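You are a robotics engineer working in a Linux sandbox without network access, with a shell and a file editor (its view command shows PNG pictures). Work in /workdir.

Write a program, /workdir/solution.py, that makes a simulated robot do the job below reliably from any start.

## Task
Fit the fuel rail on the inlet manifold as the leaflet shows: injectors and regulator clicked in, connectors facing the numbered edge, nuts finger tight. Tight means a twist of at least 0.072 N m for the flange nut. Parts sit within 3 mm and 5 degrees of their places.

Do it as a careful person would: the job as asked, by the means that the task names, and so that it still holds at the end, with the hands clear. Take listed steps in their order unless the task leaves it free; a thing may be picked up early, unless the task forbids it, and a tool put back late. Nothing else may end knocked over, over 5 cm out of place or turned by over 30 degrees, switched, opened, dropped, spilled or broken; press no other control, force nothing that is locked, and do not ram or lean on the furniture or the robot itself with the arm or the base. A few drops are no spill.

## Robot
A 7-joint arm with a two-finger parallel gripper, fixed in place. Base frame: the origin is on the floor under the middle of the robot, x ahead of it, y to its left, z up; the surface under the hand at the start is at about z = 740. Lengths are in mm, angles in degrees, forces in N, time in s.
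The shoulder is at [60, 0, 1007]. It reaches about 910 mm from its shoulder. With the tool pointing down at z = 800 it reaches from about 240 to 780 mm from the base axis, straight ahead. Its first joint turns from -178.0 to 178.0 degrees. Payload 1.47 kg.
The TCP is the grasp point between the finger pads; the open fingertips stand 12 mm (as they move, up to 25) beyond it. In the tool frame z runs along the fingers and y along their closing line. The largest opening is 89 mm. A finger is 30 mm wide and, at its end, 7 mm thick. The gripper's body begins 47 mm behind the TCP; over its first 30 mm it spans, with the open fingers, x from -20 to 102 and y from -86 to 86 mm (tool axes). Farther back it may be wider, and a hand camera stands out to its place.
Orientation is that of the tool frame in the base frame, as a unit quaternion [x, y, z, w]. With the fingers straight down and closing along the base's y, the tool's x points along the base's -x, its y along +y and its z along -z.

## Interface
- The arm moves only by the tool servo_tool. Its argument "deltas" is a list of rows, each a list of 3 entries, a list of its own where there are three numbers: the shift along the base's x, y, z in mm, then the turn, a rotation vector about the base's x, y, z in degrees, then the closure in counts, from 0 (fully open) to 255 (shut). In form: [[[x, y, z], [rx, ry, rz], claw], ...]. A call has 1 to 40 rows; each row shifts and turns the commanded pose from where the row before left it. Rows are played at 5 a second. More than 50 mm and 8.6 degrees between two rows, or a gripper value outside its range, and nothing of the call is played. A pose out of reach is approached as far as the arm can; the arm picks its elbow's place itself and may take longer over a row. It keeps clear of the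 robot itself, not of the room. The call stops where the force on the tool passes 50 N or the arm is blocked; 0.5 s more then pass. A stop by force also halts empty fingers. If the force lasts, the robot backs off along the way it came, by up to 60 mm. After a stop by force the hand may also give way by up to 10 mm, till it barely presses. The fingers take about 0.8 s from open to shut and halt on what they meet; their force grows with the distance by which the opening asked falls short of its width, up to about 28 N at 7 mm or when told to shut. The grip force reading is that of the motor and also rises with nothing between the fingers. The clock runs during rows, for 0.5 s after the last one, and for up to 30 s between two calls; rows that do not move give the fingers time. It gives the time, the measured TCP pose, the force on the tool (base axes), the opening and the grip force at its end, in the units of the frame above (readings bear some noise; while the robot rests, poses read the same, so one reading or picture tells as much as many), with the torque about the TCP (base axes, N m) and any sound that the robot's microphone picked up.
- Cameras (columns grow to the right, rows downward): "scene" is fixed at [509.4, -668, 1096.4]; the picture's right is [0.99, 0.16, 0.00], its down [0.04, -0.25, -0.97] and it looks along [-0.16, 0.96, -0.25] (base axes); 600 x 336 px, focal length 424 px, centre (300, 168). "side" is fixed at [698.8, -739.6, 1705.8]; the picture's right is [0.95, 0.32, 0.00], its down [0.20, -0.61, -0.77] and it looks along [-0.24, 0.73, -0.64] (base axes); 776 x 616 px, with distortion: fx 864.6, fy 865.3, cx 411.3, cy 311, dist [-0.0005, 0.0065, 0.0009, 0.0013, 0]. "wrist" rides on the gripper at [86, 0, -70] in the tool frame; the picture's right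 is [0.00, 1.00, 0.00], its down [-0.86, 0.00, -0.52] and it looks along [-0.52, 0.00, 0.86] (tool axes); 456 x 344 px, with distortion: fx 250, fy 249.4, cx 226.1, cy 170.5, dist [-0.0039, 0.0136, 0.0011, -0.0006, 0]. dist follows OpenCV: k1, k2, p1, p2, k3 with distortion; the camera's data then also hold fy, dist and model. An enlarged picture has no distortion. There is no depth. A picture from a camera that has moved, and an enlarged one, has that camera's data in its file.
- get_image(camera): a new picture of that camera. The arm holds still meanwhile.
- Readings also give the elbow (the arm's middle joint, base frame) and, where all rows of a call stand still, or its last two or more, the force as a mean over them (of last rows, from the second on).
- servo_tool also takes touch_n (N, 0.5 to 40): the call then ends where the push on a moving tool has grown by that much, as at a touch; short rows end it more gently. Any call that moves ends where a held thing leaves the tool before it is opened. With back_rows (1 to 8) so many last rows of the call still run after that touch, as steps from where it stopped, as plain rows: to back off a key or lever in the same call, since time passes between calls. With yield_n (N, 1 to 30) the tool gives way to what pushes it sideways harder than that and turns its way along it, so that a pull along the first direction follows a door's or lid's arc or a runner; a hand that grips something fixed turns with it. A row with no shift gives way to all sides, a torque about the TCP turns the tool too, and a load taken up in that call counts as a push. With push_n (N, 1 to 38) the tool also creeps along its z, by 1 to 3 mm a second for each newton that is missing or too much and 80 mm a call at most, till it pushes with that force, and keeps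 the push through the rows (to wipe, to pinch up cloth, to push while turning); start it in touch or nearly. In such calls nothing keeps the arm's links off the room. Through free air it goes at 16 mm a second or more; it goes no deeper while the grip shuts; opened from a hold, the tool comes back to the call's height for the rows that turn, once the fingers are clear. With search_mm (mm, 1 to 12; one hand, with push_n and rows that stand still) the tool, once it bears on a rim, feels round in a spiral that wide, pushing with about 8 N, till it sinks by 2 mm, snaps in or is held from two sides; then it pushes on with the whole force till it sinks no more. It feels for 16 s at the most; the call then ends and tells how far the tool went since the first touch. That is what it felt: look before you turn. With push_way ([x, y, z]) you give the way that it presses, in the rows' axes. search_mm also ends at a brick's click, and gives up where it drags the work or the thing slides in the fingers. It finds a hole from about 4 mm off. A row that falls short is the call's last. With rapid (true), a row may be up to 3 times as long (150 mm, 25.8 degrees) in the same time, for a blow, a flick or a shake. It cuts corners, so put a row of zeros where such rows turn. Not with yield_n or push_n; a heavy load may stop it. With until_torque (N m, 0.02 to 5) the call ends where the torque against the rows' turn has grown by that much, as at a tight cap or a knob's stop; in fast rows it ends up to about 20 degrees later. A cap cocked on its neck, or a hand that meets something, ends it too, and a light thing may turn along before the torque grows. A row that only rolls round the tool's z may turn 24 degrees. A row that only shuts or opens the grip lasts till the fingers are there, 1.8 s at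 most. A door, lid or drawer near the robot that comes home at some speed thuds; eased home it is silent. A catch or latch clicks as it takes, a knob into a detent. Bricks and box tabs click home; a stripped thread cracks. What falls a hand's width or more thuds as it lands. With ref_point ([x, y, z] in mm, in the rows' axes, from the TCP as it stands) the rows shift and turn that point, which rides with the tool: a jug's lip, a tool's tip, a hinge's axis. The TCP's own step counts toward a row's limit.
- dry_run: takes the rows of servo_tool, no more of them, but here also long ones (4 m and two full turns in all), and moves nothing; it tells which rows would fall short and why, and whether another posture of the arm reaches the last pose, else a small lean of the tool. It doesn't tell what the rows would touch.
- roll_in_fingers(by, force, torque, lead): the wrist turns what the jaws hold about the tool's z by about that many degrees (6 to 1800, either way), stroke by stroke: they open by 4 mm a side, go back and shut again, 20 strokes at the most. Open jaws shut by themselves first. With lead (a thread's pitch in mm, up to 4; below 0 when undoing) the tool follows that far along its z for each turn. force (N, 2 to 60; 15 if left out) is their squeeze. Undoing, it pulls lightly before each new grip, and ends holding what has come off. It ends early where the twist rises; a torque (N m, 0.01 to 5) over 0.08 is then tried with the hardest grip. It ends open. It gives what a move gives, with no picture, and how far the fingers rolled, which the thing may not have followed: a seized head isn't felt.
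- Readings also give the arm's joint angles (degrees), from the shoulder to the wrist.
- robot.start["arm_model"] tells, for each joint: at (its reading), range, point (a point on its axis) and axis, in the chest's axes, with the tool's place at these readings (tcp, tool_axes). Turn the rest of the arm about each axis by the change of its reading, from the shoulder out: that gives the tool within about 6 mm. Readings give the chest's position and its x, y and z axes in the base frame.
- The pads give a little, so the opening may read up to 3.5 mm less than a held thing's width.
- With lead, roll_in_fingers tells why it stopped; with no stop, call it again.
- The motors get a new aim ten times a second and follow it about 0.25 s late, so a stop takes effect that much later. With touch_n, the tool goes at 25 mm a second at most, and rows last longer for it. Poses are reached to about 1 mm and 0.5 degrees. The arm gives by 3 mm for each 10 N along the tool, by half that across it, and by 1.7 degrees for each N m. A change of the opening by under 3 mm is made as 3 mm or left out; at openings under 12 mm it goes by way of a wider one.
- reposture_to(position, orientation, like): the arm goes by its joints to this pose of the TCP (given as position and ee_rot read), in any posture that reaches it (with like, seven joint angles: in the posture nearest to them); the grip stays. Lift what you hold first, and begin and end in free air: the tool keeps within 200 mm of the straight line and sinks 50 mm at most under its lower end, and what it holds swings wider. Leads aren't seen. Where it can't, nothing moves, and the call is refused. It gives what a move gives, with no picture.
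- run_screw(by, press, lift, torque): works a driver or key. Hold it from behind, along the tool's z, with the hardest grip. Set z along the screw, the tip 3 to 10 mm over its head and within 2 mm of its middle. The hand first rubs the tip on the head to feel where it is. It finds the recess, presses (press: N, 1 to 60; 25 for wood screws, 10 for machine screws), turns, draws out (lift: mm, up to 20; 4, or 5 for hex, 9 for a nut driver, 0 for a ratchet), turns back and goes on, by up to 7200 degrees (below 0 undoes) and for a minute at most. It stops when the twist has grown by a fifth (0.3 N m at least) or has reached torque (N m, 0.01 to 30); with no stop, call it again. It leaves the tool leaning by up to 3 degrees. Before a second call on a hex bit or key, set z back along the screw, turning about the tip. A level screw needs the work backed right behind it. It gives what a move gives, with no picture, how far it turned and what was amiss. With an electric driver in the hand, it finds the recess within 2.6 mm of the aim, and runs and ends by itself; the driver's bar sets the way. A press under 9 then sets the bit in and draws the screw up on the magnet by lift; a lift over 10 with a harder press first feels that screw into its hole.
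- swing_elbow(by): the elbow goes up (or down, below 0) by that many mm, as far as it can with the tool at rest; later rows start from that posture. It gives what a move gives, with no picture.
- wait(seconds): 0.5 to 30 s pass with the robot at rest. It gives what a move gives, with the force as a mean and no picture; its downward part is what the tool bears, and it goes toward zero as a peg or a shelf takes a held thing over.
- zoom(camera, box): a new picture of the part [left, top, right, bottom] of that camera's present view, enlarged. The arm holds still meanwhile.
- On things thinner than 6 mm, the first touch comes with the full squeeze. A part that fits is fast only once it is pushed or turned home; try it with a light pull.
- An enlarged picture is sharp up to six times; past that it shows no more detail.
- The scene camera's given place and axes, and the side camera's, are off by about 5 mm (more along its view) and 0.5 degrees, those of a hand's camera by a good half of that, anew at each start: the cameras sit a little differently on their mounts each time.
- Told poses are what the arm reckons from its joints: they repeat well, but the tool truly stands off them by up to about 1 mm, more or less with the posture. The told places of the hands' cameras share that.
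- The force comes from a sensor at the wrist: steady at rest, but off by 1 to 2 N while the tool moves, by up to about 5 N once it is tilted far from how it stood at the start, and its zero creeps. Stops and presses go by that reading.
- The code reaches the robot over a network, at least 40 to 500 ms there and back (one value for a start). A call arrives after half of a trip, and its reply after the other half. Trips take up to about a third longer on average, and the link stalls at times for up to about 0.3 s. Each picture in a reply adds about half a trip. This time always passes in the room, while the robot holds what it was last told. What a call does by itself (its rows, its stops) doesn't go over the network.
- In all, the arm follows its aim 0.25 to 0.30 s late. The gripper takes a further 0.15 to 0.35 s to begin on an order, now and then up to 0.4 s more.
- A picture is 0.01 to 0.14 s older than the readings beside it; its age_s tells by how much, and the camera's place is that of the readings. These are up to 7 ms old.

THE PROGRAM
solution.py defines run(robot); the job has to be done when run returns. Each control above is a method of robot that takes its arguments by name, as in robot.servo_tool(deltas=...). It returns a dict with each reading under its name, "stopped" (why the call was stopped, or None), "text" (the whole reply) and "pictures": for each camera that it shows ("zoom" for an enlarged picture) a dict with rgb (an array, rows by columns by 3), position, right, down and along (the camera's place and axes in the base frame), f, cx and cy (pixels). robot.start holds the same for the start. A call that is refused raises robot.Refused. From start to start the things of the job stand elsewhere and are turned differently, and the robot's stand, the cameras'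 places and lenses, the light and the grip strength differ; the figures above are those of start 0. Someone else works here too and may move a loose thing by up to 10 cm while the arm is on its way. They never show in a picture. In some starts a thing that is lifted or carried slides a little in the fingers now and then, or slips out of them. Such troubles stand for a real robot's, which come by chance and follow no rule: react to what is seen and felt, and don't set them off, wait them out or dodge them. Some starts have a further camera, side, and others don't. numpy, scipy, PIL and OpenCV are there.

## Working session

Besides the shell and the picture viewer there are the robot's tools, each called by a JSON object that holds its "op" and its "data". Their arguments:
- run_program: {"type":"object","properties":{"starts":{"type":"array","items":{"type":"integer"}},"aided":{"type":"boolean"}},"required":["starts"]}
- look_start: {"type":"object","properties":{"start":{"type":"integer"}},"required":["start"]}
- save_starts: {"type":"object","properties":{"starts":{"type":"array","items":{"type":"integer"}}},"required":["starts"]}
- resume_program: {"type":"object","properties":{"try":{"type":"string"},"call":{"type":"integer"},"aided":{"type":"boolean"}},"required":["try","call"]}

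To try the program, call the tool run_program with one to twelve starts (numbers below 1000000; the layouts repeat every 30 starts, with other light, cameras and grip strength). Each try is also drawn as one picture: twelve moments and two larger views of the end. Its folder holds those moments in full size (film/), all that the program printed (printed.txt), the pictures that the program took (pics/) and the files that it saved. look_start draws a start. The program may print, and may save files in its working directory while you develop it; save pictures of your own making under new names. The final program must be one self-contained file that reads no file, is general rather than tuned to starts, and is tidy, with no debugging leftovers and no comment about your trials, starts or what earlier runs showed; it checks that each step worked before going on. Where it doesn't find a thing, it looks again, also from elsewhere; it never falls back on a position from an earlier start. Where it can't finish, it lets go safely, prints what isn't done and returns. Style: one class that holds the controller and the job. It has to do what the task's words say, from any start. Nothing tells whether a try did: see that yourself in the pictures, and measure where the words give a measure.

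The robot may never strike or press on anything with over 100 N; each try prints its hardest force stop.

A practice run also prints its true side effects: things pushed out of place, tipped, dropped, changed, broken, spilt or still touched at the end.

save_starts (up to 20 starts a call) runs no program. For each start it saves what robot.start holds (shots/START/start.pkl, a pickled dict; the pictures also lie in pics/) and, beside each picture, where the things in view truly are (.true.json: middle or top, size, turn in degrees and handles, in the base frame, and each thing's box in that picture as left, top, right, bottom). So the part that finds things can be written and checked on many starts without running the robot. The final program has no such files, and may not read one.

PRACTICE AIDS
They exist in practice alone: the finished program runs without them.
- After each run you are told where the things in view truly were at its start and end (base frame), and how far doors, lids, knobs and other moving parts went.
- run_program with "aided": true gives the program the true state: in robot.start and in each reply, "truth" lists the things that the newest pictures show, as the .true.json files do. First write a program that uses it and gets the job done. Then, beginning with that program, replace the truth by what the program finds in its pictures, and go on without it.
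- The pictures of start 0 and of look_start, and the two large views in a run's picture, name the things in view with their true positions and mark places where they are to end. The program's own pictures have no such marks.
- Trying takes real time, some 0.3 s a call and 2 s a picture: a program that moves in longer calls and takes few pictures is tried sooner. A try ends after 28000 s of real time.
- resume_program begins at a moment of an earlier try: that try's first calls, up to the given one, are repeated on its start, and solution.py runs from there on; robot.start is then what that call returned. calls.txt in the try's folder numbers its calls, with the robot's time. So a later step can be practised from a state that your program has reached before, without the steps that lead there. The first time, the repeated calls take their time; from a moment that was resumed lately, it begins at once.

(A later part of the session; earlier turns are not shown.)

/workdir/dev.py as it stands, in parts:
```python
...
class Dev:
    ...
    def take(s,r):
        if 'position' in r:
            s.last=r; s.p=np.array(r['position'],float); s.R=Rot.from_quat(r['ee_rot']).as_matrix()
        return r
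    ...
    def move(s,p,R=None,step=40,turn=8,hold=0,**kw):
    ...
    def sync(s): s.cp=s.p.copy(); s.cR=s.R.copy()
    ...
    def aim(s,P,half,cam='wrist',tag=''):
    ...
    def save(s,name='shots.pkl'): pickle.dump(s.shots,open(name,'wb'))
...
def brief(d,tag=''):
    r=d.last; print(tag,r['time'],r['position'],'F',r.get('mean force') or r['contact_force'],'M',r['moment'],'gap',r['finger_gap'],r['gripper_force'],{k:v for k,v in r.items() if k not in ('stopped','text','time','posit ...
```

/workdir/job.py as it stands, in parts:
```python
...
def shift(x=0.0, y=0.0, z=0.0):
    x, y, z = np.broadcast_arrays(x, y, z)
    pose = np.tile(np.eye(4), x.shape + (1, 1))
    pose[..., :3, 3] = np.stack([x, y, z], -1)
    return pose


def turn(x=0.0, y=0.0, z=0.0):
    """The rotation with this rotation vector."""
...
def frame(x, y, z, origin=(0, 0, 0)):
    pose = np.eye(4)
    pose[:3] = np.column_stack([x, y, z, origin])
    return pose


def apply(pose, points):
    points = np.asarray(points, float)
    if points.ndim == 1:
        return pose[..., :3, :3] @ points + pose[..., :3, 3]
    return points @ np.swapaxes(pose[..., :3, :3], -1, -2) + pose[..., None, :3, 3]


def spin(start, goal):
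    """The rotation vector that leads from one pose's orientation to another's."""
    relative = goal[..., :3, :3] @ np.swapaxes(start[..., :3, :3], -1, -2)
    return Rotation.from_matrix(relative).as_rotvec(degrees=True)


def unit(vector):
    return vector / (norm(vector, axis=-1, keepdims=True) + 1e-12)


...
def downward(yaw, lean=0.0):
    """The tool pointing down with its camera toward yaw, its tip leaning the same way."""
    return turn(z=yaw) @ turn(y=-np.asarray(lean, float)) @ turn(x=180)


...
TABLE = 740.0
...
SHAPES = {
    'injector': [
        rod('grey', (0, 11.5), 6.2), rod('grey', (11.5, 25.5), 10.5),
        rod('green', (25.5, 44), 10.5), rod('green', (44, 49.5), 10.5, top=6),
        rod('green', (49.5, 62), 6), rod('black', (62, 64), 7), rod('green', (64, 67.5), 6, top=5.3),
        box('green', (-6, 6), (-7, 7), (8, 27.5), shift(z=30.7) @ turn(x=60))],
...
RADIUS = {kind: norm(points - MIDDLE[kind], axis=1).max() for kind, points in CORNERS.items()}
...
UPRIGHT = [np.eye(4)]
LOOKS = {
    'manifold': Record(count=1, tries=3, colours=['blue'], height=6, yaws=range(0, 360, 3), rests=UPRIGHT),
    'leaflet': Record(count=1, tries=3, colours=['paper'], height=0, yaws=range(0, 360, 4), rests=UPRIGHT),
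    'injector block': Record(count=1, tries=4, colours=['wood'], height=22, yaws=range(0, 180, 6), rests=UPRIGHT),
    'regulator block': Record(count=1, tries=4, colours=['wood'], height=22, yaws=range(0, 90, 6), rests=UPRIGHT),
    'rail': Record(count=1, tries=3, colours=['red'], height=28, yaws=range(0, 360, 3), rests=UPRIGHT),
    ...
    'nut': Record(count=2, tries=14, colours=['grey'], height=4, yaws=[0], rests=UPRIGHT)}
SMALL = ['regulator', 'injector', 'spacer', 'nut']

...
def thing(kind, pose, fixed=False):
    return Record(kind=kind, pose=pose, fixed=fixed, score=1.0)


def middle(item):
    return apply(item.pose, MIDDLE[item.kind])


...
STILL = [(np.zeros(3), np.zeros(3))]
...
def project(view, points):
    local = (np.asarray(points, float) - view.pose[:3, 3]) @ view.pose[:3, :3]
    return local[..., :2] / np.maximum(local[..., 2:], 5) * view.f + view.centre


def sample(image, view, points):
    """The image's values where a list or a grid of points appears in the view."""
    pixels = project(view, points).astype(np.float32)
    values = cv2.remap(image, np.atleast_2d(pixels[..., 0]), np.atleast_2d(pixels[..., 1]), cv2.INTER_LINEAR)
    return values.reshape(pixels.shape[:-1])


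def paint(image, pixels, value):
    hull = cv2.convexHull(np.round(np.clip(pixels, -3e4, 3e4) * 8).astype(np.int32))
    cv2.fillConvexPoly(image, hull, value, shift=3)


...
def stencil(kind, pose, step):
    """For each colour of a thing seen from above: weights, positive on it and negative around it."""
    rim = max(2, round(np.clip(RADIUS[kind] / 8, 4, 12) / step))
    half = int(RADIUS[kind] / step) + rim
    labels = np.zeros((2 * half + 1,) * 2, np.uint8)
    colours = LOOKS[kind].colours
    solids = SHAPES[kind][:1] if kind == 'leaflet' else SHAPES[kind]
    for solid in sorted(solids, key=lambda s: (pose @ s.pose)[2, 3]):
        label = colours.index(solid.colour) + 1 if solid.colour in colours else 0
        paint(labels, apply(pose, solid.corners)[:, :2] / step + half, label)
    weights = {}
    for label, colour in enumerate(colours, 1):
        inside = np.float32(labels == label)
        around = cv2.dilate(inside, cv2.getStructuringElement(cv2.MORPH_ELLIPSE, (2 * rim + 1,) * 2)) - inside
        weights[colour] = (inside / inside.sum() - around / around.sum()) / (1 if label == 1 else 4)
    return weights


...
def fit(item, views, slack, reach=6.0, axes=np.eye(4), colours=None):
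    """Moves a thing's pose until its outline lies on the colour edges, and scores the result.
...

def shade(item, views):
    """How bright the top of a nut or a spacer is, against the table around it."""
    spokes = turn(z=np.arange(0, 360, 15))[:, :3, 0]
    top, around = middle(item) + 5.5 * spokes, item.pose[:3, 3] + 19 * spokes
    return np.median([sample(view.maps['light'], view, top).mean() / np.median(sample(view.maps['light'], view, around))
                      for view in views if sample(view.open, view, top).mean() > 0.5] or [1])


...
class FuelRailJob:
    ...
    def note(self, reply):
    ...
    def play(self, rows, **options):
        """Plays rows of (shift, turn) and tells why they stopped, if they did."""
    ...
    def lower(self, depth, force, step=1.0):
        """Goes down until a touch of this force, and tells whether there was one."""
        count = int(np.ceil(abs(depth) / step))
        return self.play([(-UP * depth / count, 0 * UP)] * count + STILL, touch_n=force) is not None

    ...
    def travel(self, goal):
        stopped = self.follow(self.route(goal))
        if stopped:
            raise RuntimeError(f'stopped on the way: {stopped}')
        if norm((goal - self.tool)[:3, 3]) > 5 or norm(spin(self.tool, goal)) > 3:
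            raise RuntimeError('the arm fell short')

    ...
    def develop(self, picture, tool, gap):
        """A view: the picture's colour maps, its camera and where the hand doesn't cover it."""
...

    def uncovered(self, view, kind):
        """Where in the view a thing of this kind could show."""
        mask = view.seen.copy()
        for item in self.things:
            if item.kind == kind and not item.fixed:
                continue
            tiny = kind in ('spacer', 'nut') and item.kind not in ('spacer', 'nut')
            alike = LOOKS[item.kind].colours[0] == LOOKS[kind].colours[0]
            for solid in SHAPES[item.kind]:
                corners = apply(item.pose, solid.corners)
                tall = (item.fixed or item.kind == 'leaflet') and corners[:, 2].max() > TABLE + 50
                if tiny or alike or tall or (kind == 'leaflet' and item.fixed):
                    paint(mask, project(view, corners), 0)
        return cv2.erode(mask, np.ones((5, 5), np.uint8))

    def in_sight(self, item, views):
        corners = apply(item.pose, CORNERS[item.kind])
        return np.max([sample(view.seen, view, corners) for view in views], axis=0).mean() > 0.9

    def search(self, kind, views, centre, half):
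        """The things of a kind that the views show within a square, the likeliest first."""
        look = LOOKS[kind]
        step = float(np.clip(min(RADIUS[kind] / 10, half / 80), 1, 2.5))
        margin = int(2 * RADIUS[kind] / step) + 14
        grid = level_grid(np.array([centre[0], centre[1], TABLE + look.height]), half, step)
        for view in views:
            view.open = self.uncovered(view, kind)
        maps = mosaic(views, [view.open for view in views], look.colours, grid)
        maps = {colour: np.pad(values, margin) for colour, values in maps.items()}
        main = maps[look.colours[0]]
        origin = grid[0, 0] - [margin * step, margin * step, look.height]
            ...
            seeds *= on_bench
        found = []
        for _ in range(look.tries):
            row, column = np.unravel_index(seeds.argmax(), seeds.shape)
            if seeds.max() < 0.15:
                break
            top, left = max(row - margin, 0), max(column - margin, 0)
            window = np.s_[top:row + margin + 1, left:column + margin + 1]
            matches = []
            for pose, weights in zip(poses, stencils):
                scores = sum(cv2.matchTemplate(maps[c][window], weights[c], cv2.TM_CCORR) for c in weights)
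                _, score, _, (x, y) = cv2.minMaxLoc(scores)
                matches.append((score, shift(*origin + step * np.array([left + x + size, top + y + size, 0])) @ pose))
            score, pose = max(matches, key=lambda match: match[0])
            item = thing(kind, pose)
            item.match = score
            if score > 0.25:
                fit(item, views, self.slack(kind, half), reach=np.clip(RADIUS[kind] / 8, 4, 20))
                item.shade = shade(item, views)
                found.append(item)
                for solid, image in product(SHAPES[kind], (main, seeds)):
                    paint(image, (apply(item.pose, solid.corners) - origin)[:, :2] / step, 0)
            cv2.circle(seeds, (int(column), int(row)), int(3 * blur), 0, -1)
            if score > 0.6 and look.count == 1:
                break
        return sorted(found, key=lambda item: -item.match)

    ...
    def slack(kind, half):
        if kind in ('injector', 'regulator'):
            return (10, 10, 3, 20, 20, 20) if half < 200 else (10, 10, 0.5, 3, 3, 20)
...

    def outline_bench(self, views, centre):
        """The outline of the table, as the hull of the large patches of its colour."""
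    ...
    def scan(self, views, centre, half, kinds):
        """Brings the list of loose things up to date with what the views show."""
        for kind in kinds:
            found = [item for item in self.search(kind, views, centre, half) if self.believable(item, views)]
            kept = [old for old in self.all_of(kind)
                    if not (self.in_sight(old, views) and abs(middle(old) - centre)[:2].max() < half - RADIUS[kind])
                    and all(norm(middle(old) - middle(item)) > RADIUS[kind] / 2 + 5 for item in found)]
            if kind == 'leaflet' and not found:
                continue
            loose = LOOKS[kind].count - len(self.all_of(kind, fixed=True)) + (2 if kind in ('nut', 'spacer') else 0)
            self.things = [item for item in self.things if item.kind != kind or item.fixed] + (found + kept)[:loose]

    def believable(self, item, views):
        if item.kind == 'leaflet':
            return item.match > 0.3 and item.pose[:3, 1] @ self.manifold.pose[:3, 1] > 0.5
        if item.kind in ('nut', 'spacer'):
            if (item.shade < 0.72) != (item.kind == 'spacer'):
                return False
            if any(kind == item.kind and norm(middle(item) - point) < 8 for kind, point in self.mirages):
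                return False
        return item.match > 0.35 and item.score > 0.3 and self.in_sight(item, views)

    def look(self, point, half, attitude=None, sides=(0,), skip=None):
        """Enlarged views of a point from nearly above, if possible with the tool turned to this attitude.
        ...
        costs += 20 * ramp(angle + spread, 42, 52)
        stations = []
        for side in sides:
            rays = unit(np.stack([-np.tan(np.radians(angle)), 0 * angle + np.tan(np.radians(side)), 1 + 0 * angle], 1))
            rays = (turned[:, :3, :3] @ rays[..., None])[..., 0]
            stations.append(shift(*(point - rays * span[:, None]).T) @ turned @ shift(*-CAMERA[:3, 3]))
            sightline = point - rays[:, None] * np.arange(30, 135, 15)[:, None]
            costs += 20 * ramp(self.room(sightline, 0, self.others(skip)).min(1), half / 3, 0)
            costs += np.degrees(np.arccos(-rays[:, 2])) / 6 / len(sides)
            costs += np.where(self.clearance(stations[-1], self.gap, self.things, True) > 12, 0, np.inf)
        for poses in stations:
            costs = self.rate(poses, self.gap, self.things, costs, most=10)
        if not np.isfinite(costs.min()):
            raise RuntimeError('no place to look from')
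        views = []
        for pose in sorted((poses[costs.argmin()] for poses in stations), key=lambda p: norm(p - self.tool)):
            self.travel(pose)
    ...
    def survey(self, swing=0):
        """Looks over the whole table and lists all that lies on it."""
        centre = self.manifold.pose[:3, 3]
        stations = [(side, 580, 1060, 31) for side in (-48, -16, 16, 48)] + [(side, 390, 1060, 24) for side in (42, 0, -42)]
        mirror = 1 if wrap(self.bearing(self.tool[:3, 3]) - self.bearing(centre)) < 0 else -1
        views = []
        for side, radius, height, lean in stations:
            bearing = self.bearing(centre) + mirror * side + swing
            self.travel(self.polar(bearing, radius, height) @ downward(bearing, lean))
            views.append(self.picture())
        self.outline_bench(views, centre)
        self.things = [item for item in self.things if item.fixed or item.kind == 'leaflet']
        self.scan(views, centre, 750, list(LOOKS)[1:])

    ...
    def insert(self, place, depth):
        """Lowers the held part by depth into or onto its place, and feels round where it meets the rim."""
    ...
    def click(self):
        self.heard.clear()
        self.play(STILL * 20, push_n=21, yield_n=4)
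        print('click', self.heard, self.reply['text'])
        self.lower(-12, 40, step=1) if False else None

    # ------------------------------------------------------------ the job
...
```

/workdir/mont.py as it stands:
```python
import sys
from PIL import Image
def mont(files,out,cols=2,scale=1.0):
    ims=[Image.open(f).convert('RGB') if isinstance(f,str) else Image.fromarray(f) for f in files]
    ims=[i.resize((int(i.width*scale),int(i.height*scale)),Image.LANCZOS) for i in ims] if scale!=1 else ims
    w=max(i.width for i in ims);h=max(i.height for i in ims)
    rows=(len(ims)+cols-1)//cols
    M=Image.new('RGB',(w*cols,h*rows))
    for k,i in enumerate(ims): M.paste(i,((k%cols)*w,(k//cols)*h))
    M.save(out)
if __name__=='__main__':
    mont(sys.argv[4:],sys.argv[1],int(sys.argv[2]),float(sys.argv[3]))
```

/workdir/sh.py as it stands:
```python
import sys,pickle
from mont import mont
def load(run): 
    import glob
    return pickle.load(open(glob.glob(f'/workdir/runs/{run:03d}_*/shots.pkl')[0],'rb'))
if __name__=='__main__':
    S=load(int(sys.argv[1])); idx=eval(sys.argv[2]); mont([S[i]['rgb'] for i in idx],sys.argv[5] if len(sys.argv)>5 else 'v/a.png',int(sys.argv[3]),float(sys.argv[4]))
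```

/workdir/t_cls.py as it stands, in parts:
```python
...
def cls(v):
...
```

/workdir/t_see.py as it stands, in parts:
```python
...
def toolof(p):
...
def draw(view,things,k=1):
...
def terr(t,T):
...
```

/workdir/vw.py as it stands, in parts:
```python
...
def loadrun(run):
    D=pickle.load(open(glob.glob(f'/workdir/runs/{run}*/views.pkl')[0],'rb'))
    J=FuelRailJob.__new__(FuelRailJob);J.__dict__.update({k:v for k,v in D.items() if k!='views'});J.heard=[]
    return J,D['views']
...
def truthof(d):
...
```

View /workdir/v/a.png

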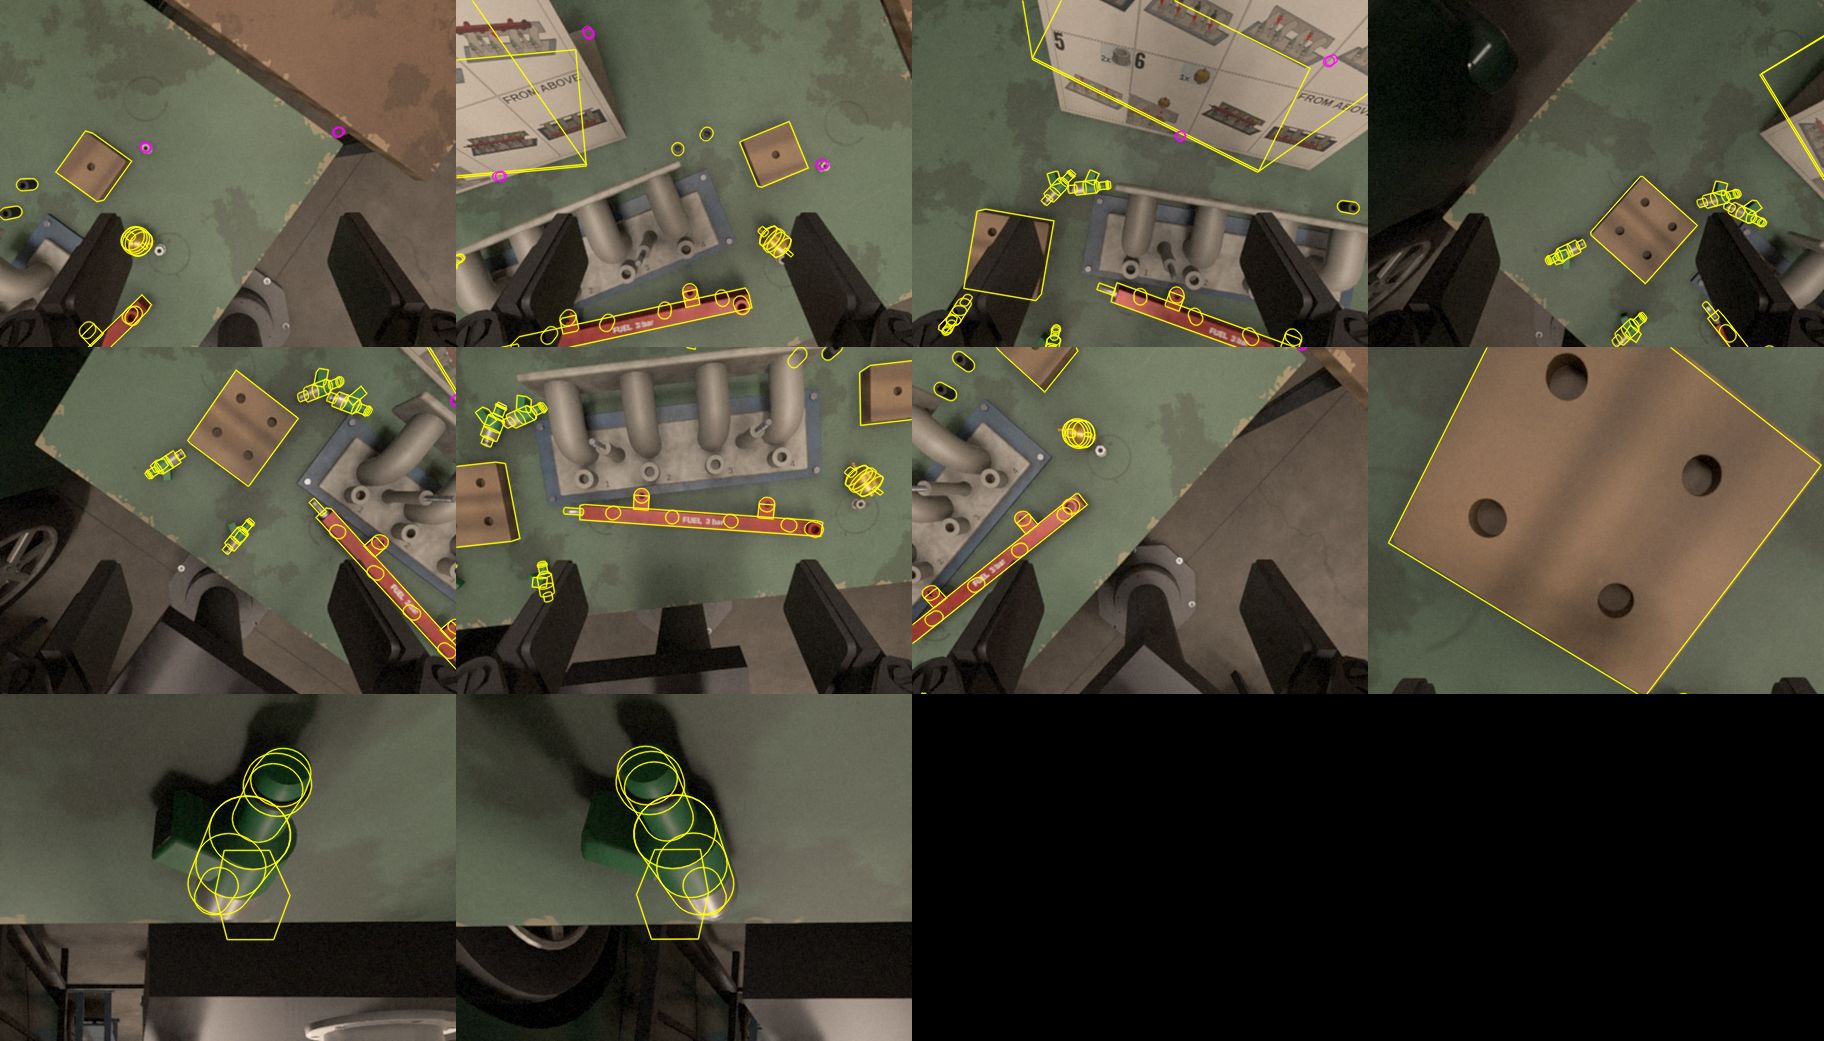

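```bash
cd /workdir && python3 - <<'E'
s=open('job.py').read()
def rep(a,b,n=1):
    global s
    assert s.count(a)>=1,a
    s=s.replace(a,b)
rep("    'leaflet': Record(count=1, tries=3, colours=['paper'], height=0, yaws=range(0, 360, 4), rests=UPRIGHT),\n","")
rep("""    solids = SHAPES[kind][:1] if kind == 'leaflet' else SHAPES[kind]
    for solid in sorted(solids,""","""    for solid in sorted(SHAPES[kind],""")
rep("""            if kind == 'leaflet' and not found:
                continue
""","")
rep("""        if item.kind == 'leaflet':
            return item.match > 0.3 and item.pose[:3, 1] @ self.manifold.pose[:3, 1] > 0.5
""","")
rep("""        self.things = [item for item in self.things if item.fixed or item.kind == 'leaflet']
""","""        self.things = [item for item in self.things if item.fixed and item.kind != 'leaflet']
        self.things.append(self.find_leaflet(views))
""")
a=s.index("    def uncovered(");b=s.index("    def in_sight")
s=s[:a]+'''    def uncovered(self, view, kind):
        """Where in the view a thing of this kind could show, and nothing known could be taken for it."""
        mask = view.seen.copy()
        for item in self.things:
            alike = ('block' in kind and 'block' in item.kind) or (kind in TINY) > (item.kind in TINY)
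            for solid in SHAPES[item.kind] if item.fixed or item.kind != kind else ():
                corners = apply(item.pose, solid.corners)
                if alike or (item.fixed and (corners[:, 2].max() > TABLE + 30 or kind == 'leaflet')):
                    paint(mask, project(view, corners), 0)
        return cv2.erode(mask, np.ones((3, 3), np.uint8))

    def find_leaflet(self, views):
        """The leaflet stands behind the manifold, with paper inside its border and none outside."""
        edge = [(x, 0, 0) for x in range(-200, 201, 25)] + [(x, 0, z) for x in (-210, 210) for z in range(10, 150, 20)]
        inward = np.array([(0, 0, 1) if z == 0 else (-np.sign(x), 0, 0) for x, _, z in edge])
        inner = apply(turn(x=-30), edge + 7 * inward)
        outer = np.where(inward[:, 2:] > 0, np.array(edge) - [0, 9, 0], apply(turn(x=-30), edge - 9 * inward))
        x, y, yaw = np.array(list(product(range(-300, 301, 12), range(120, 381, 8), range(-45, 46, 3)))).T
        poses = self.manifold.pose @ shift(x, y) @ turn(z=yaw)
        scores = np.zeros(len(poses))
        for view in views:
            view.open = self.uncovered(view, 'leaflet')
            signed = (view.maps['paper'] - 0.5) * view.open
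            for batch in np.array_split(np.arange(len(poses)), 8):
                inside, outside = (sample(signed, view, apply(poses[batch], points)) for points in (inner, outer))
                scores[batch] += np.minimum(inside, -outside).sum(1) + (inside - outside).sum(1) / 2
        leaflet = thing('leaflet', poses[scores.argmax()], fixed=True)
        return fit(leaflet, views, (20, 20, 0.05, 0.01, 0.01, 10), reach=12, colours=['paper'])

'''+s[b:]
rep("SMALL = ['regulator', 'injector', 'spacer', 'nut']","TINY = ('spacer', 'nut')")
a=s.index("            matches = []\n");b=s.index("                item.shade = shade")
s=s[:a]+'''            guesses = []
            for group in np.split(np.arange(len(poses)), len(look.rests)):
                matches = [cv2.minMaxLoc(sum(cv2.matchTemplate(maps[colour][window], weights, cv2.TM_CCORR)
                                             for colour, weights in stencils[i].items())) for i in group]
                best = np.argmax([match[1] for match in matches])
                _, score, _, (x, y) = matches[best]
                if score > 0.25:
                    item = thing(kind, shift(*origin + step * np.array([left + x + size, top + y + size, 0])) @ poses[group[best]])
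                    item.match = score
                    guesses.append(fit(item, views, self.slack(kind, half), reach=np.clip(RADIUS[kind] / 8, 4, 20)))
            if guesses:
                item = max(guesses, key=lambda guess: evidence(guess, views))
'''+s[b:]
rep("            if score > 0.6 and look.count == 1:","            if guesses and item.match > 0.6 and look.count == 1:")
rep('''def shade(item''','''def evidence(item, views):
    """How many more pixels of a thing's main colour than of others lie where its pose puts that colour."""
    total = 0.0
    colour = LOOKS[item.kind].colours[0]
    for view in views:
        mask = np.zeros_like(view.open)
        for solid in sorted(SHAPES[item.kind], key=lambda s: -norm((item.pose @ s.pose - view.pose)[:3, 3])):
            paint(mask, project(view, apply(item.pose, solid.corners)), float(solid.colour == colour))
        total += (mask * view.open * (view.maps[colour] - 0.35)).sum()
    return total


def shade(item''')
rep("/ np.median(sample(view.maps['light'], view, around))","/ (1 + np.median(sample(view.maps['light'], view, around)))")
rep("costs += np.degrees(np.arccos(-rays[:, 2])) / 6 / len(sides)","costs += (np.degrees(np.arccos(-rays[:, 2])) / 10) ** 2 / len(sides)")
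open('job.py','w').write(s)
E
cat > t_sv.py <<'E'
from vw import *
from harness import desc
import glob,os
def check(run,show=False):
    J,V=loadrun(run);k=[i for i,d in enumerate(V) if abs(d['tool'][2,3]-1060)<3 and d['pic']['f']<300][:7]
    W=[view(J,V[i]) for i in k];T={(t['name'],tuple(t['centre'])):t for i in k for t in truthof(V[i])}.values();T=list(T)
    J.things=[J.manifold];t0=time.time();J.mirages=[]
    J.outline_bench(W,J.manifold.pose[:3,3]);J.things.append(J.find_leaflet(W));J.scan(W,J.manifold.pose[:3,3],750,list(LOOKS)[1:])
    o=[]
    for kind in ['leaflet']+list(LOOKS)[1:]:
        L=[t for t in J.things if t.kind==kind]
        o.append(kind[:3]+' '+' '.join(f"{terr(t,T):.0f}({getattr(t,'match',0)*10:.0f}{t.score*10:.0f}"+(f",{t.shade:.1f}" if kind in TINY else '')+')' for t in L)+(' MISSING' if sum(terr(t,T)<10 for t in L)<(LOOKS[kind].count if kind in LOOKS else 1) else ''))
    print(run,f'{time.time()-t0:.0f}s',' | '.join(o),flush=True)
    return J,W
if __name__=='__main__':
    R=[os.path.basename(p) for a in sys.argv[1:] for p in sorted(glob.glob(f'runs/{a}*'))]
    for r in R: J,W=check(r+'/../'+r if 0 else r)
    mont([draw(v,J.things[1:]) for v in W],'v/a.png',4,1)
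E
sed -i "s#glob.glob(f'/workdir/runs/{run}\*/views.pkl')\[0\]#sorted(glob.glob(f'/workdir/runs/{run}*/views.pkl'),key=len)[0]#" vw.py
python3 t_sv.py 010
```

```text
010_start7 9s lea 2(07) | inj 1(98) | reg 1(88) | rai 2(88) | reg 4(76) | inj 2(76) 1(75) 2(75) 2(76) | spa 1(76,0.3) 1(65,0.3) | nut 3(55,1.4) 317(55,0.9) MISSING
```

```bash
cd /workdir && python3 - <<'E'
s=open('job.py').read()
def rep(a,b,n=1):
    global s
    assert s.count(a)>=1,a
    s=s.replace(a,b)
rep("""        if norm((goal - self.tool)[:3, 3]) > 5 or""","""        if abs(self.reply['joint angles'][2]) > 20:
            print('swing', self.reply['joint angles'], self.reply['time'], self.reply['position'])
            self.note(self.robot.swing_elbow(by=150))
            print('   to', self.reply['joint angles'], self.reply['time'], self.reply['position'])
        if norm((goal - self.tool)[:3, 3]) > 5 or""")
rep("        self.lower(-12, 40, step=1) if False else None\n","""        self.play(STILL * 3)
        self.lower(-7, 3)
        print('pull', self.reply['text'])
""")
open('job.py','w').write(s)
E
```

```text
(no output)
```

{"op": "run_program", "data": {"starts": [7], "aided": true}}

```text
start 7: the program ran to its end; ended at 177 s after 68 calls; force stops 0; side effects: none; picture: runs/011_start7/film.png
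truly, at the start (base frame, mm): fuel rail middle [457.0, -62.0, 762.0], turned -100.0 degrees; rail spacer middle [672.0, -292.0, 750.0], turned 34.0 degrees; rail spacer middle [668.0, -240.0, 750.0], turned -82.0 degrees; fuel injector middle [622.0, 238.0, 750.0], turned 57.0 degrees; fuel injector middle [363.0, 204.0, 750.0], turned 89.0 degrees; fuel injector middle [386.0, 352.0, 750.0], turned -111.0 degrees; fuel injector middle [635.0, 185.0, 750.0], turned 16.0 degrees; pressure regulator middle [476.0, -325.0, 761.0], turned 28.0 degrees; flange nut middle [435.0, -331.0, 745.0], turned -166.0 degrees; flange nut middle [551.0, -453.0, 745.0], turned -37.0 degrees; fuel rail leaflet middle [827.0, 34.0, 873.0], turned -94.0 degrees; injector block middle [500.0, 290.0, 751.0], turned -90.0 degrees
truly, at the end (base frame, mm): fuel rail middle [457.0, -62.0, 762.0], turned -100.0 degrees; rail spacer middle [672.0, -292.0, 750.0], turned 34.0 degrees; rail spacer middle [668.0, -240.0, 750.0], turned -82.0 degrees; fuel injector middle [624.0, 236.0, 750.0], turned 63.0 degrees; fuel injector middle [363.0, 204.0, 750.0], turned 89.0 degrees; fuel injector middle [594.0, 255.0, 750.0], turned 143.0 degrees; fuel injector middle [636.0, 182.0, 750.0], turned 15.0 degrees; pressure regulator middle [476.0, -325.0, 761.0], turned 28.0 degrees; flange nut middle [435.0, -331.0, 745.0], turned -166.0 degrees; flange nut middle [551.0, -453.0, 745.0], turned -37.0 degrees; injector block middle [500.0, 289.0, 751.0], turned -91.0 degrees; fuel rail leaflet middle [827.0, 34.0, 873.0], turned -94.0 degrees
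yaw-0.6 m0.44 s0.32 sh0.91
[31 68s] >> fit_injector [-144.8, 0.0, 45.0]
swing [16.4, 27.0, 32.4, 108.6, -35.1, 56.9, 124.4] 84.3 [466.7, 341.6, 832.9]
[33 86s]    ! None None ['out of reach, approached as far as the arm can'] [467.6, 341.5, 833.2] F [0.0, 0.4, -0.4] gap 88.8
   to [27.2, 24.8, 19.9, 108.8, -28.4, 54.6, 120.2] 85.7 [467.6, 341.5, 833.2]
swing [37.3, 27.1, 24.3, 109.4, -32.3, 53.6, 123.1] 93.5 [370.1, 429.3, 815.6]
[37 95s]    ! None None ['out of reach, approached as far as the arm can'] [369.9, 428.9, 815.5] F [0.0, 0.4, -0.6] gap 88.8
   to [56.5, 24.8, 2.8, 110.4, -20.9, 49.9, 115.7] 95.1 [369.9, 428.9, 815.5]
[40 98s] examine injector@[387.5, 359.6, 751.6] ax[-0.93, 0.37, -0.07] yaw-163.0 m0.71 s0.52
[45 115s] take injector gap 37.2 w 37.8 cost 11.2 z [0.64, -0.21, -0.74] err [0.1, -0.0, 0.7]
[50 131s]    ! stopped in row 7: the force on the tool changed by as much as was asked; the commanded pose now lies on the row's line, as far along as the tool got None [] [535.9, 342.6, 795.4] F [1.0, 0.8, 0.1] gap 37.2
[50 131s] insert [-0.3, 0.2, 2.0]
[57 142s] examine injector@[534.7, 317.9, 785.1] ax[-0.02, -0.0, 1.0] yaw100.9 m0.00 s0.52
swing [5.5, 30.3, 33.1, 102.2, -21.0, 52.7, -143.3] 157.0 [534.2, 317.9, 846.5]
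[61 158s]    ! None None ['out of reach, approached as far as the arm can'] [534.5, 317.5, 846.7] F [0.0, 0.0, 0.0] gap 34.8
   to [17.2, 27.3, 19.1, 102.7, -11.9, 50.9, -149.1] 158.5 [534.5, 317.5, 846.7]
[64 165s] take injector gap 21.1 w 21 cost 5.6 z [0.02, 0.0, -1.0] err [0.4, -0.3, 0.1]
[65 167s]    ! stopped in row 4: the held thing left the tool; the commanded pose is now the measured one None [] [535.0, 317.9, 840.4] F [0.0, -0.1, -0.2] gap 0.0
[67 174s] find_ring [-0.0, -1.1, 0.0]
Traceback (most recent call last):
  File "/workdir/harness.py", line 62, in guard
    try: f()
         ~^^
  File "/workdir/job.py", line 1152, in run
    self.fit_injector(boss)
    ~~~~~~~~~~~~~~~~~^^^^^^
  File "/workdir/harness.py", line 40, in f
    o=getattr(FuelRailJob,name)(s,*a,**k)
  File "/workdir/job.py", line 1136, in fit_injector
    self.insert(seat, 12.3)
    ~~~~~~~~~~~^^^^^^^^^^^^
  File "/workdir/harness.py", line 40, in f
    o=getattr(FuelRailJob,name)(s,*a,**k)
  File "/workdir/job.py", line 1056, in insert
    self.check_hold()
    ~~~~~~~~~~~~~~~^^
  File "/workdir/job.py", line 1035, in check_hold
    raise RuntimeError(f'the {kind} slipped out')
RuntimeError: the injector slipped out
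real 198 calls 68 pics 20 cpu 20
```

View /workdir/runs/011_start7/film.png

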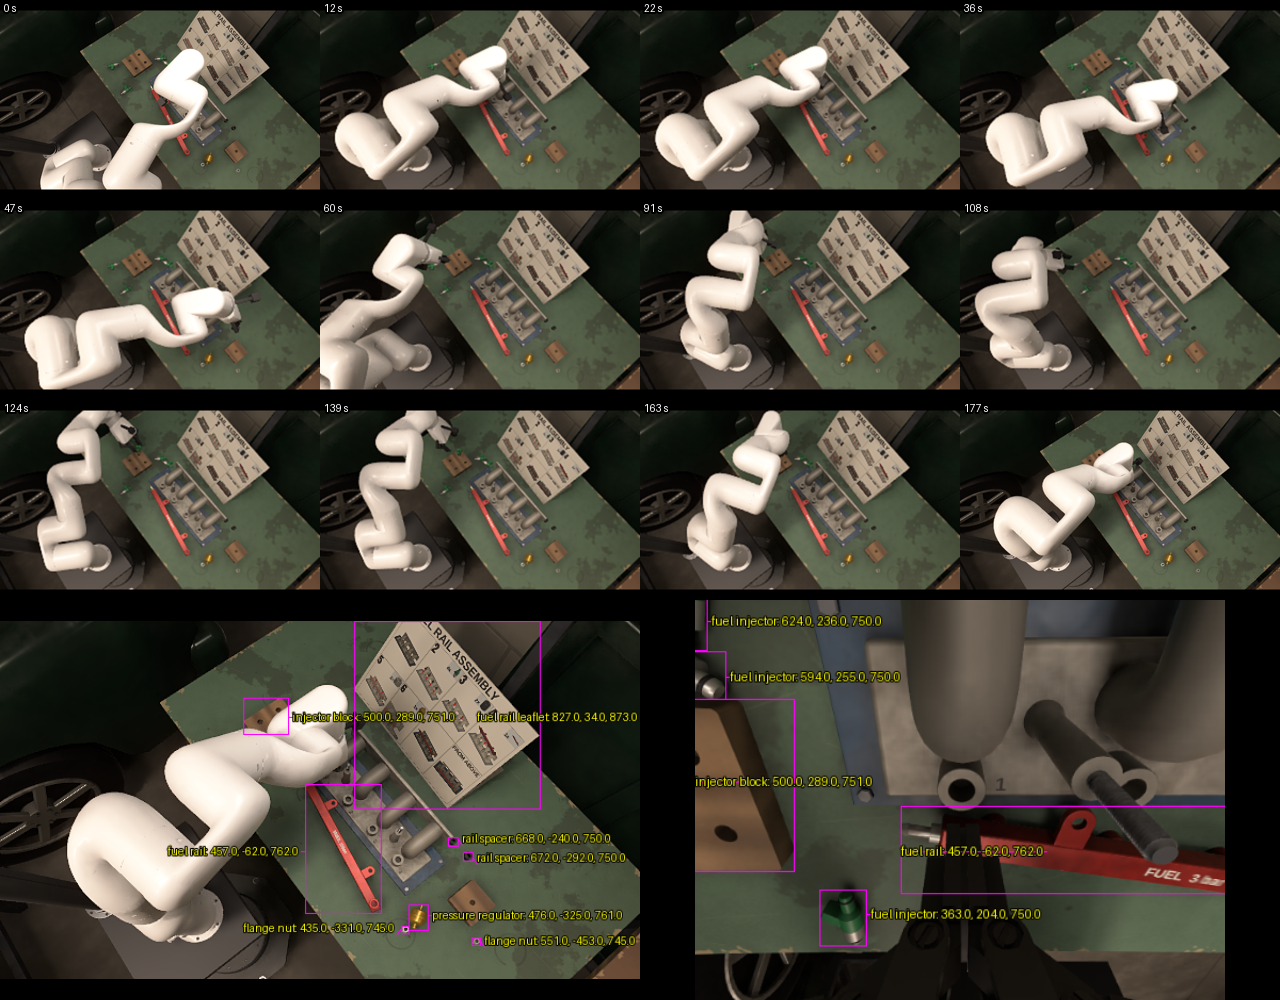

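```bash
cd /workdir && python3 vw.py 011 "range(-5,0)" 5 .7 o; tail -8 runs/011_start7/calls.txt; ls runs/011_start7/film
```

```text
20 [(-5, 38), (-4, 40), (-3, 55), (-2, 57), (-1, 67)]
61 158.5 s swing_elbow
62 160.4 s servo_tool
63 163.2 s servo_tool
64 165.0 s servo_tool
65 166.8 s servo_tool
66 174.1 s servo_tool
67 174.5 s zoom
68 176.5 s servo_tool
00_0s.png
01_12s.png
02_22s.png
03_36s.png
04_47s.png
05_60s.png
06_91s.png
07_108s.png
08_124s.png
09_139s.png
10_163s.png
11_177s.png
```

View /workdir/v/a.png

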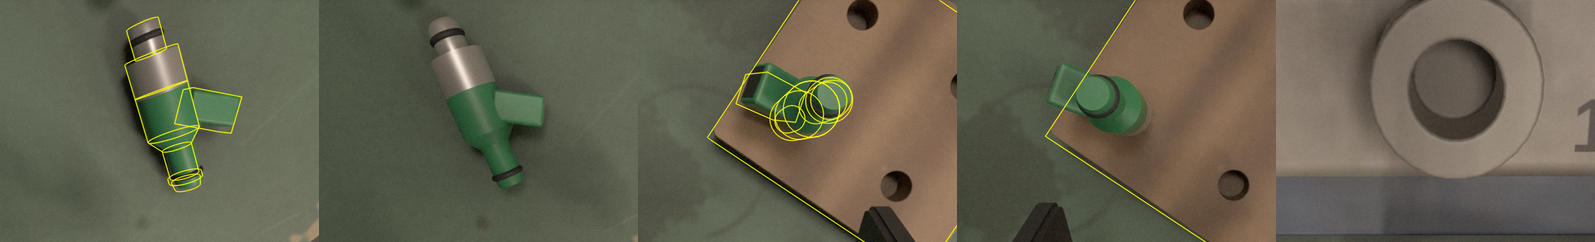

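```bash
cd /workdir && cat > solution.py <<'E'
import sys; sys.path.insert(0,'/workdir')
from dev import *
def run(robot):
    d=Dev.__new__(Dev); d.r=robot; d.claw=255; d.shots=[]; d.take(robot.wait(seconds=0.5)); d.sync(); brief(d,'s')
    for k in range(9):
        d.move(d.cp+[0,0,6],hold=2); brief(d,k); print(d.last['stopped'])
        if k in (0,2,4,5,6,8) or d.last['stopped']: d.aim(d.p-[0,0,30],45)
        if d.last['stopped']: break
    d.save()
E
```

```text
(no output)
```

{"op": "resume_program", "data": {"try": "011_start7", "call": 64, "aided": true}}

```text
start 7: the program ran to its end; ended at 184 s after 16 calls; force stops 0; side effects: injector is still touched; picture: runs/012_start7/film.png
truly, at the start (base frame, mm): fuel rail middle [457.0, -62.0, 762.0], turned -100.0 degrees; rail spacer middle [672.0, -292.0, 750.0], turned 34.0 degrees; rail spacer middle [668.0, -240.0, 750.0], turned -82.0 degrees; fuel injector middle [622.0, 238.0, 750.0], turned 57.0 degrees; fuel injector middle [363.0, 204.0, 750.0], turned 89.0 degrees; fuel injector middle [386.0, 352.0, 750.0], turned -111.0 degrees; fuel injector middle [635.0, 185.0, 750.0], turned 16.0 degrees; pressure regulator middle [476.0, -325.0, 761.0], turned 28.0 degrees; flange nut middle [435.0, -331.0, 745.0], turned -166.0 degrees; flange nut middle [551.0, -453.0, 745.0], turned -37.0 degrees; fuel rail leaflet middle [827.0, 34.0, 873.0], turned -94.0 degrees; injector block middle [500.0, 290.0, 751.0], turned -90.0 degrees
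truly, at the end (base frame, mm): fuel rail middle [457.0, -62.0, 762.0], turned -100.0 degrees; rail spacer middle [672.0, -292.0, 750.0], turned 34.0 degrees; rail spacer middle [668.0, -240.0, 750.0], turned -82.0 degrees; fuel injector middle [622.0, 238.0, 750.0], turned 57.0 degrees; fuel injector middle [363.0, 204.0, 750.0], turned 89.0 degrees; fuel injector middle [549.0, 322.0, 823.0], turned 110.0 degrees; fuel injector middle [635.0, 185.0, 750.0], turned 16.0 degrees; pressure regulator middle [476.0, -325.0, 761.0], turned 28.0 degrees; flange nut middle [435.0, -331.0, 745.0], turned -166.0 degrees; flange nut middle [551.0, -453.0, 745.0], turned -37.0 degrees; injector block middle [500.0, 289.0, 751.0], turned -91.0 degrees; fuel rail leaflet middle [827.0, 34.0, 873.0], turned -94.0 degrees
s 166.3 [534.8, 317.5, 805.3] F [-0.12, -0.12, -0.08] M [0.04, -0.02, 0.0] gap 21.1 27.9 {}
0 167.9 [534.9, 317.8, 811.2] F [-0.15, -0.09, -0.51] M [0.0, 0.0, -0.01] gap 21.1 28.2 {}
None
1 170.1 [534.8, 317.6, 817.3] F [-0.25, -0.14, -0.62] M [0.0, 0.0, -0.01] gap 21.1 27.8 {}
None
2 171.6 [535.4, 318.2, 823.4] F [-0.05, -0.26, -0.41] M [0.03, 0.0, -0.01] gap 20.9 26.2 {}
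None
3 173.8 [535.3, 318.0, 828.5] F [-0.14, -0.06, -0.49] M [0.01, 0.01, 0.0] gap 20.9 27.7 {}
None
4 175.3 [535.0, 317.9, 834.6] F [0.08, -0.14, -0.48] M [0.02, 0.02, -0.01] gap 20.9 28.2 {}
None
5 177.5 [534.7, 318.0, 841.0] F [-0.12, -0.12, -0.5] M [0.01, 0.01, -0.01] gap 20.9 28.2 {}
None
6 179.6 [534.7, 317.9, 847.2] F [-0.07, -0.2, -0.54] M [0.03, 0.0, -0.01] gap 20.9 28.0 {}
None
7 181.8 [535.0, 318.6, 852.8] F [-0.2, -0.19, -0.61] M [0.02, -0.02, -0.01] gap 20.9 27.5 {}
None
8 183.3 [534.8, 318.3, 858.8] F [-0.14, -0.21, -0.7] M [0.03, -0.02, 0.0] gap 20.9 28.0 {}
None
```

```bash
cd /workdir && python3 sh.py 12 "range(6)" 6 0.62
```

```text
(no output)
```

View /workdir/v/a.png

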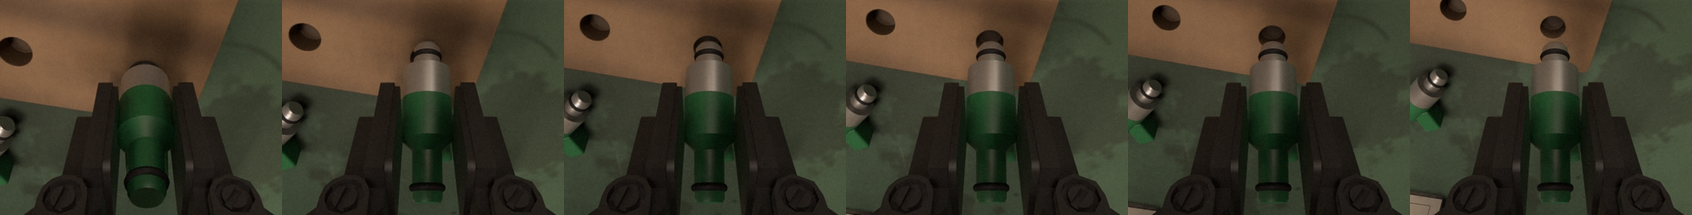

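```bash
cd /workdir
cat > t_ih.py <<'E'
from vw import *
from sh import load
J,V=loadrun('011');S=load(12)
ims=[]
for p in S[:2]+S[-1:]:
    tool=toolof(p);v=J.develop(p,tool,p['gap'])
    grip=inv(shift(z=54)@downward(90))
    pose=tool@grip;pinch=tool@shift(z=20);G=[]
    for ang,sl in product((0,-20,20,-40,40),(0,6,12)):
        g=thing('injector',shift(z=-sl)@pinch@turn(y=ang)@inv(pinch)@pose);fit(g,[v],(8,.2,8,.5,25,.5),axes=tool);G.append((evidence(g,[v]),g))
    G.sort(key=lambda g:-g[0])
    for e,g in G[:5]:
        d=inv(tool)@g.pose;print(round(e),round(g.score,2),np.round(d[:3,3],1),np.round(spin(grip,d),1),np.round(apply(g.pose,(0,-8.3,33.75)),1))
    print([t['centre'] for t in truthof(p) if t['centre'][2]>775 and 'fuel inj' in t['name']],[t['tilt'] for t in truthof(p) if t['centre'][2]>775 and 'fuel inj' in t['name']])
    ims+=[draw(v,[G[0][1]]),cls(v)]
mont(ims,'v/a.png',6,.62)
E
python3 t_ih.py
```

```text
3454 0.68 [-3.5 -0.  71.2] [ 0.2 17.7 -0. ] [557. 322. 770.]
3452 0.68 [-3.5 -0.  71.2] [ 0.2 17.7 -0. ] [557.  322.  770.1]
3348 0.82 [ 0.3  0.1 49.8] [-0.1 -3.9 -0. ] [540.8 318.9 795.7]
3345 0.82 [ 0.4  0.1 49.8] [-0.1 -4.  -0. ] [540.7 318.9 795.8]
3342 0.85 [ 0.4  0.1 49.7] [-0.1 -4.  -0. ] [540.6 318.9 795.9]
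[[542.0, 319.0, 790.0]] [0]
2242 0.49 [ 7.7  0.2 61.8] [-0.2 33.3  0.1] [553.6 321.7 785.6]
2238 0.52 [ 9.2  0.1 61.1] [ 0.  37.3  0. ] [553.6 321.7 784.5]
2228 0.54 [ 9.1  0.1 61.2] [ 0.1 36.7  0.1] [553.6 321.7 784.7]
2227 0.53 [ 9.2  0.1 61.1] [ 0.1 36.8  0.1] [553.5 321.7 784.7]
2043 0.54 [-12.8   0.   45.2] [ -0.  -27.3   0. ] [540.2 319.1 812.1]
[[549.0, 322.0, 788.0]] [30]
2288 0.54 [ 8.9  0.2 61.7] [ 0.  36.3  0.1] [553.  321.9 819.8]
2285 0.55 [ 8.5  0.2 62. ] [ 0. 36. -0.] [553.3 321.9 819.6]
2072 0.55 [-12.6   0.   45.4] [ -0.  -27.2   0. ] [539.5 319.2 847.3]
2037 0.28 [-5.8 -0.  66.9] [ 0.1 12.3  0. ] [556.2 322.4 823.5]
1995 0.22 [-18.6   0.   43.4] [ -0. -39.  -0.] [538.8 319.  846.9]
[[549.0, 322.0, 823.0]] [30]
```

View /workdir/v/a.png

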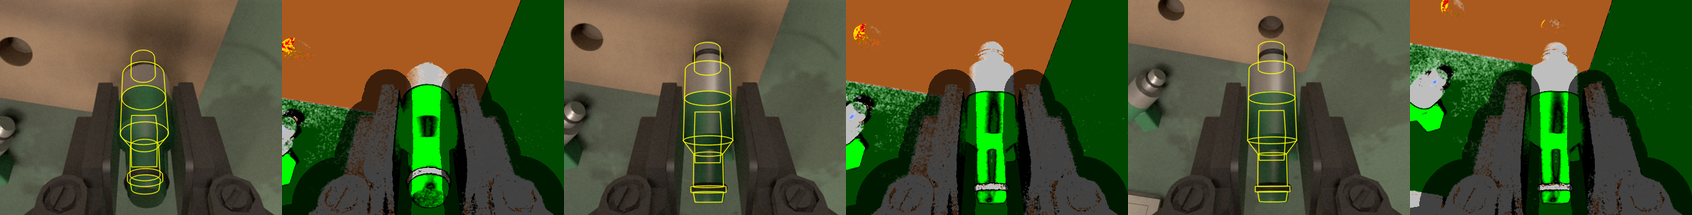

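```bash
cd /workdir && sed -i "s/v=J.develop(p,tool,p\['gap'\])/v=J.develop(p,tool,p['gap']);v.open=np.ones_like(v.seen)/; s/G\[:5\]/G[:2]/" t_ih.py && cat >> t_ih.py <<'E'
S=load(7)
a=np.array([np.cos(np.radians(-1)),np.sin(np.radians(-1)),0]);c=np.cross(UP,a);P=frame(np.cross(-c,a),-c,a,[329,197.1,750.5]);grip=inv(toolof(S[1]))@P;grip[1,3]=np.sign(grip[1,3])*8.4
for i in (3,5,7):
    p=S[i];tool=toolof(p);v=J.develop(p,tool,p['gap']);v.open=np.ones_like(v.seen)
    g=fit(thing('injector',tool@grip),[v],(8,.2,8,.5,25,.5),axes=tool);d=inv(tool)@g.pose
    print(i,round(g.score,2),np.round((d-grip)[:3,3],1),np.round(spin(grip,d),1));ims+=[draw(v,[g]),cls(v)]
mont(ims,'v/a.png',6,.62)
E
python3 t_ih.py
```

```text
6253 0.67 [ 0.2 -0.1 50.3] [ 0.  -3.8  0.3] [541.  318.8 795.2]
6249 0.67 [ 0.3 -0.2 50. ] [ 0.2 -4.   0. ] [540.8 318.7 795.6]
[[542.0, 319.0, 790.0]] [0]
4101 0.61 [ 7.3  0.7 62. ] [-0.1 32.9  0.4] [553.8 322.2 785.6]
4100 0.61 [ 7.3  0.7 62. ] [-0.1 33.1  0.3] [553.8 322.2 785.5]
[[549.0, 322.0, 788.0]] [30]
4199 0.59 [ 5.5  0.6 63.6] [ 0.1 30.2  0.2] [553.8 322.4 820.6]
4177 0.55 [ 7.7  0.5 62.2] [ 0.1 33.6  0.1] [553.  322.2 820.5]
[[549.0, 322.0, 823.0]] [30]
3 0.61 [ 2.5  0.2 -2.3] [ 0.   9.7 -0.1]
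5 0.21 [  7.7  -0.1 -19. ] [ 0.2 41.2 -0.1]
7 0.18 [  3.6  -0.1 -13.5] [ 0.2 37.6  0.2]
```

View /workdir/v/a.png

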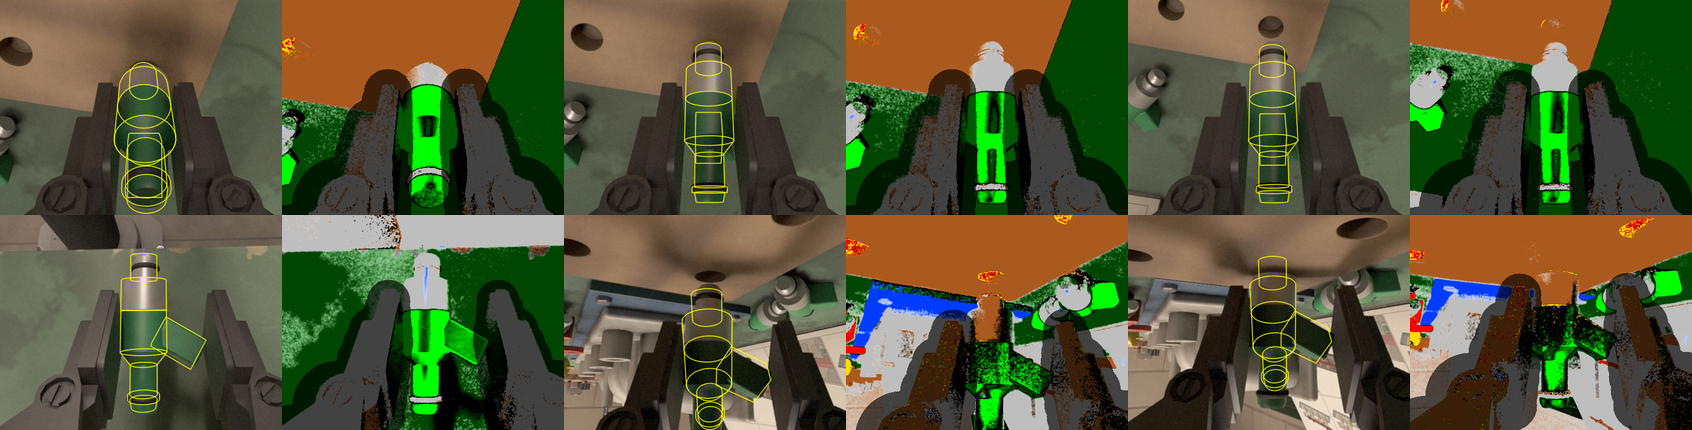

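```bash
cd /workdir && cat > t_sh.py <<'E'
from vw import *
J,V=loadrun('011')
W=[view(J,V[i]) for i in (-5,-4)]
t=[t for t in pickle.loads(V[-4]['things']) if t.kind=='injector' and norm(middle(t)[:2]-[387,360])<10][0]
a=unit(t.pose[:3,2]*[1,1,0]);y=unit(t.pose[:3,1]*[1,1,0]);y=unit(y-a*(a@y));m=middle(t);m[2]=750.5
t.pose=frame(np.cross(y,a),y,a,m-33.75*a);fit(t,W,(5,5,3,.01,.01,10));print(middle(t),t.score)
ims=[]
for v in W:
    ims+=[draw(v,[t],2)[40:600,250:750],cv2.resize(cls(v),None,fx=2,fy=2)[40:600,250:750]]
mont(ims,'v/a.png',4,.9)
E
python3 t_sh.py
```

```text
[387.91895792 359.55423564 751.0700362 ] 0.48316916823387146
```

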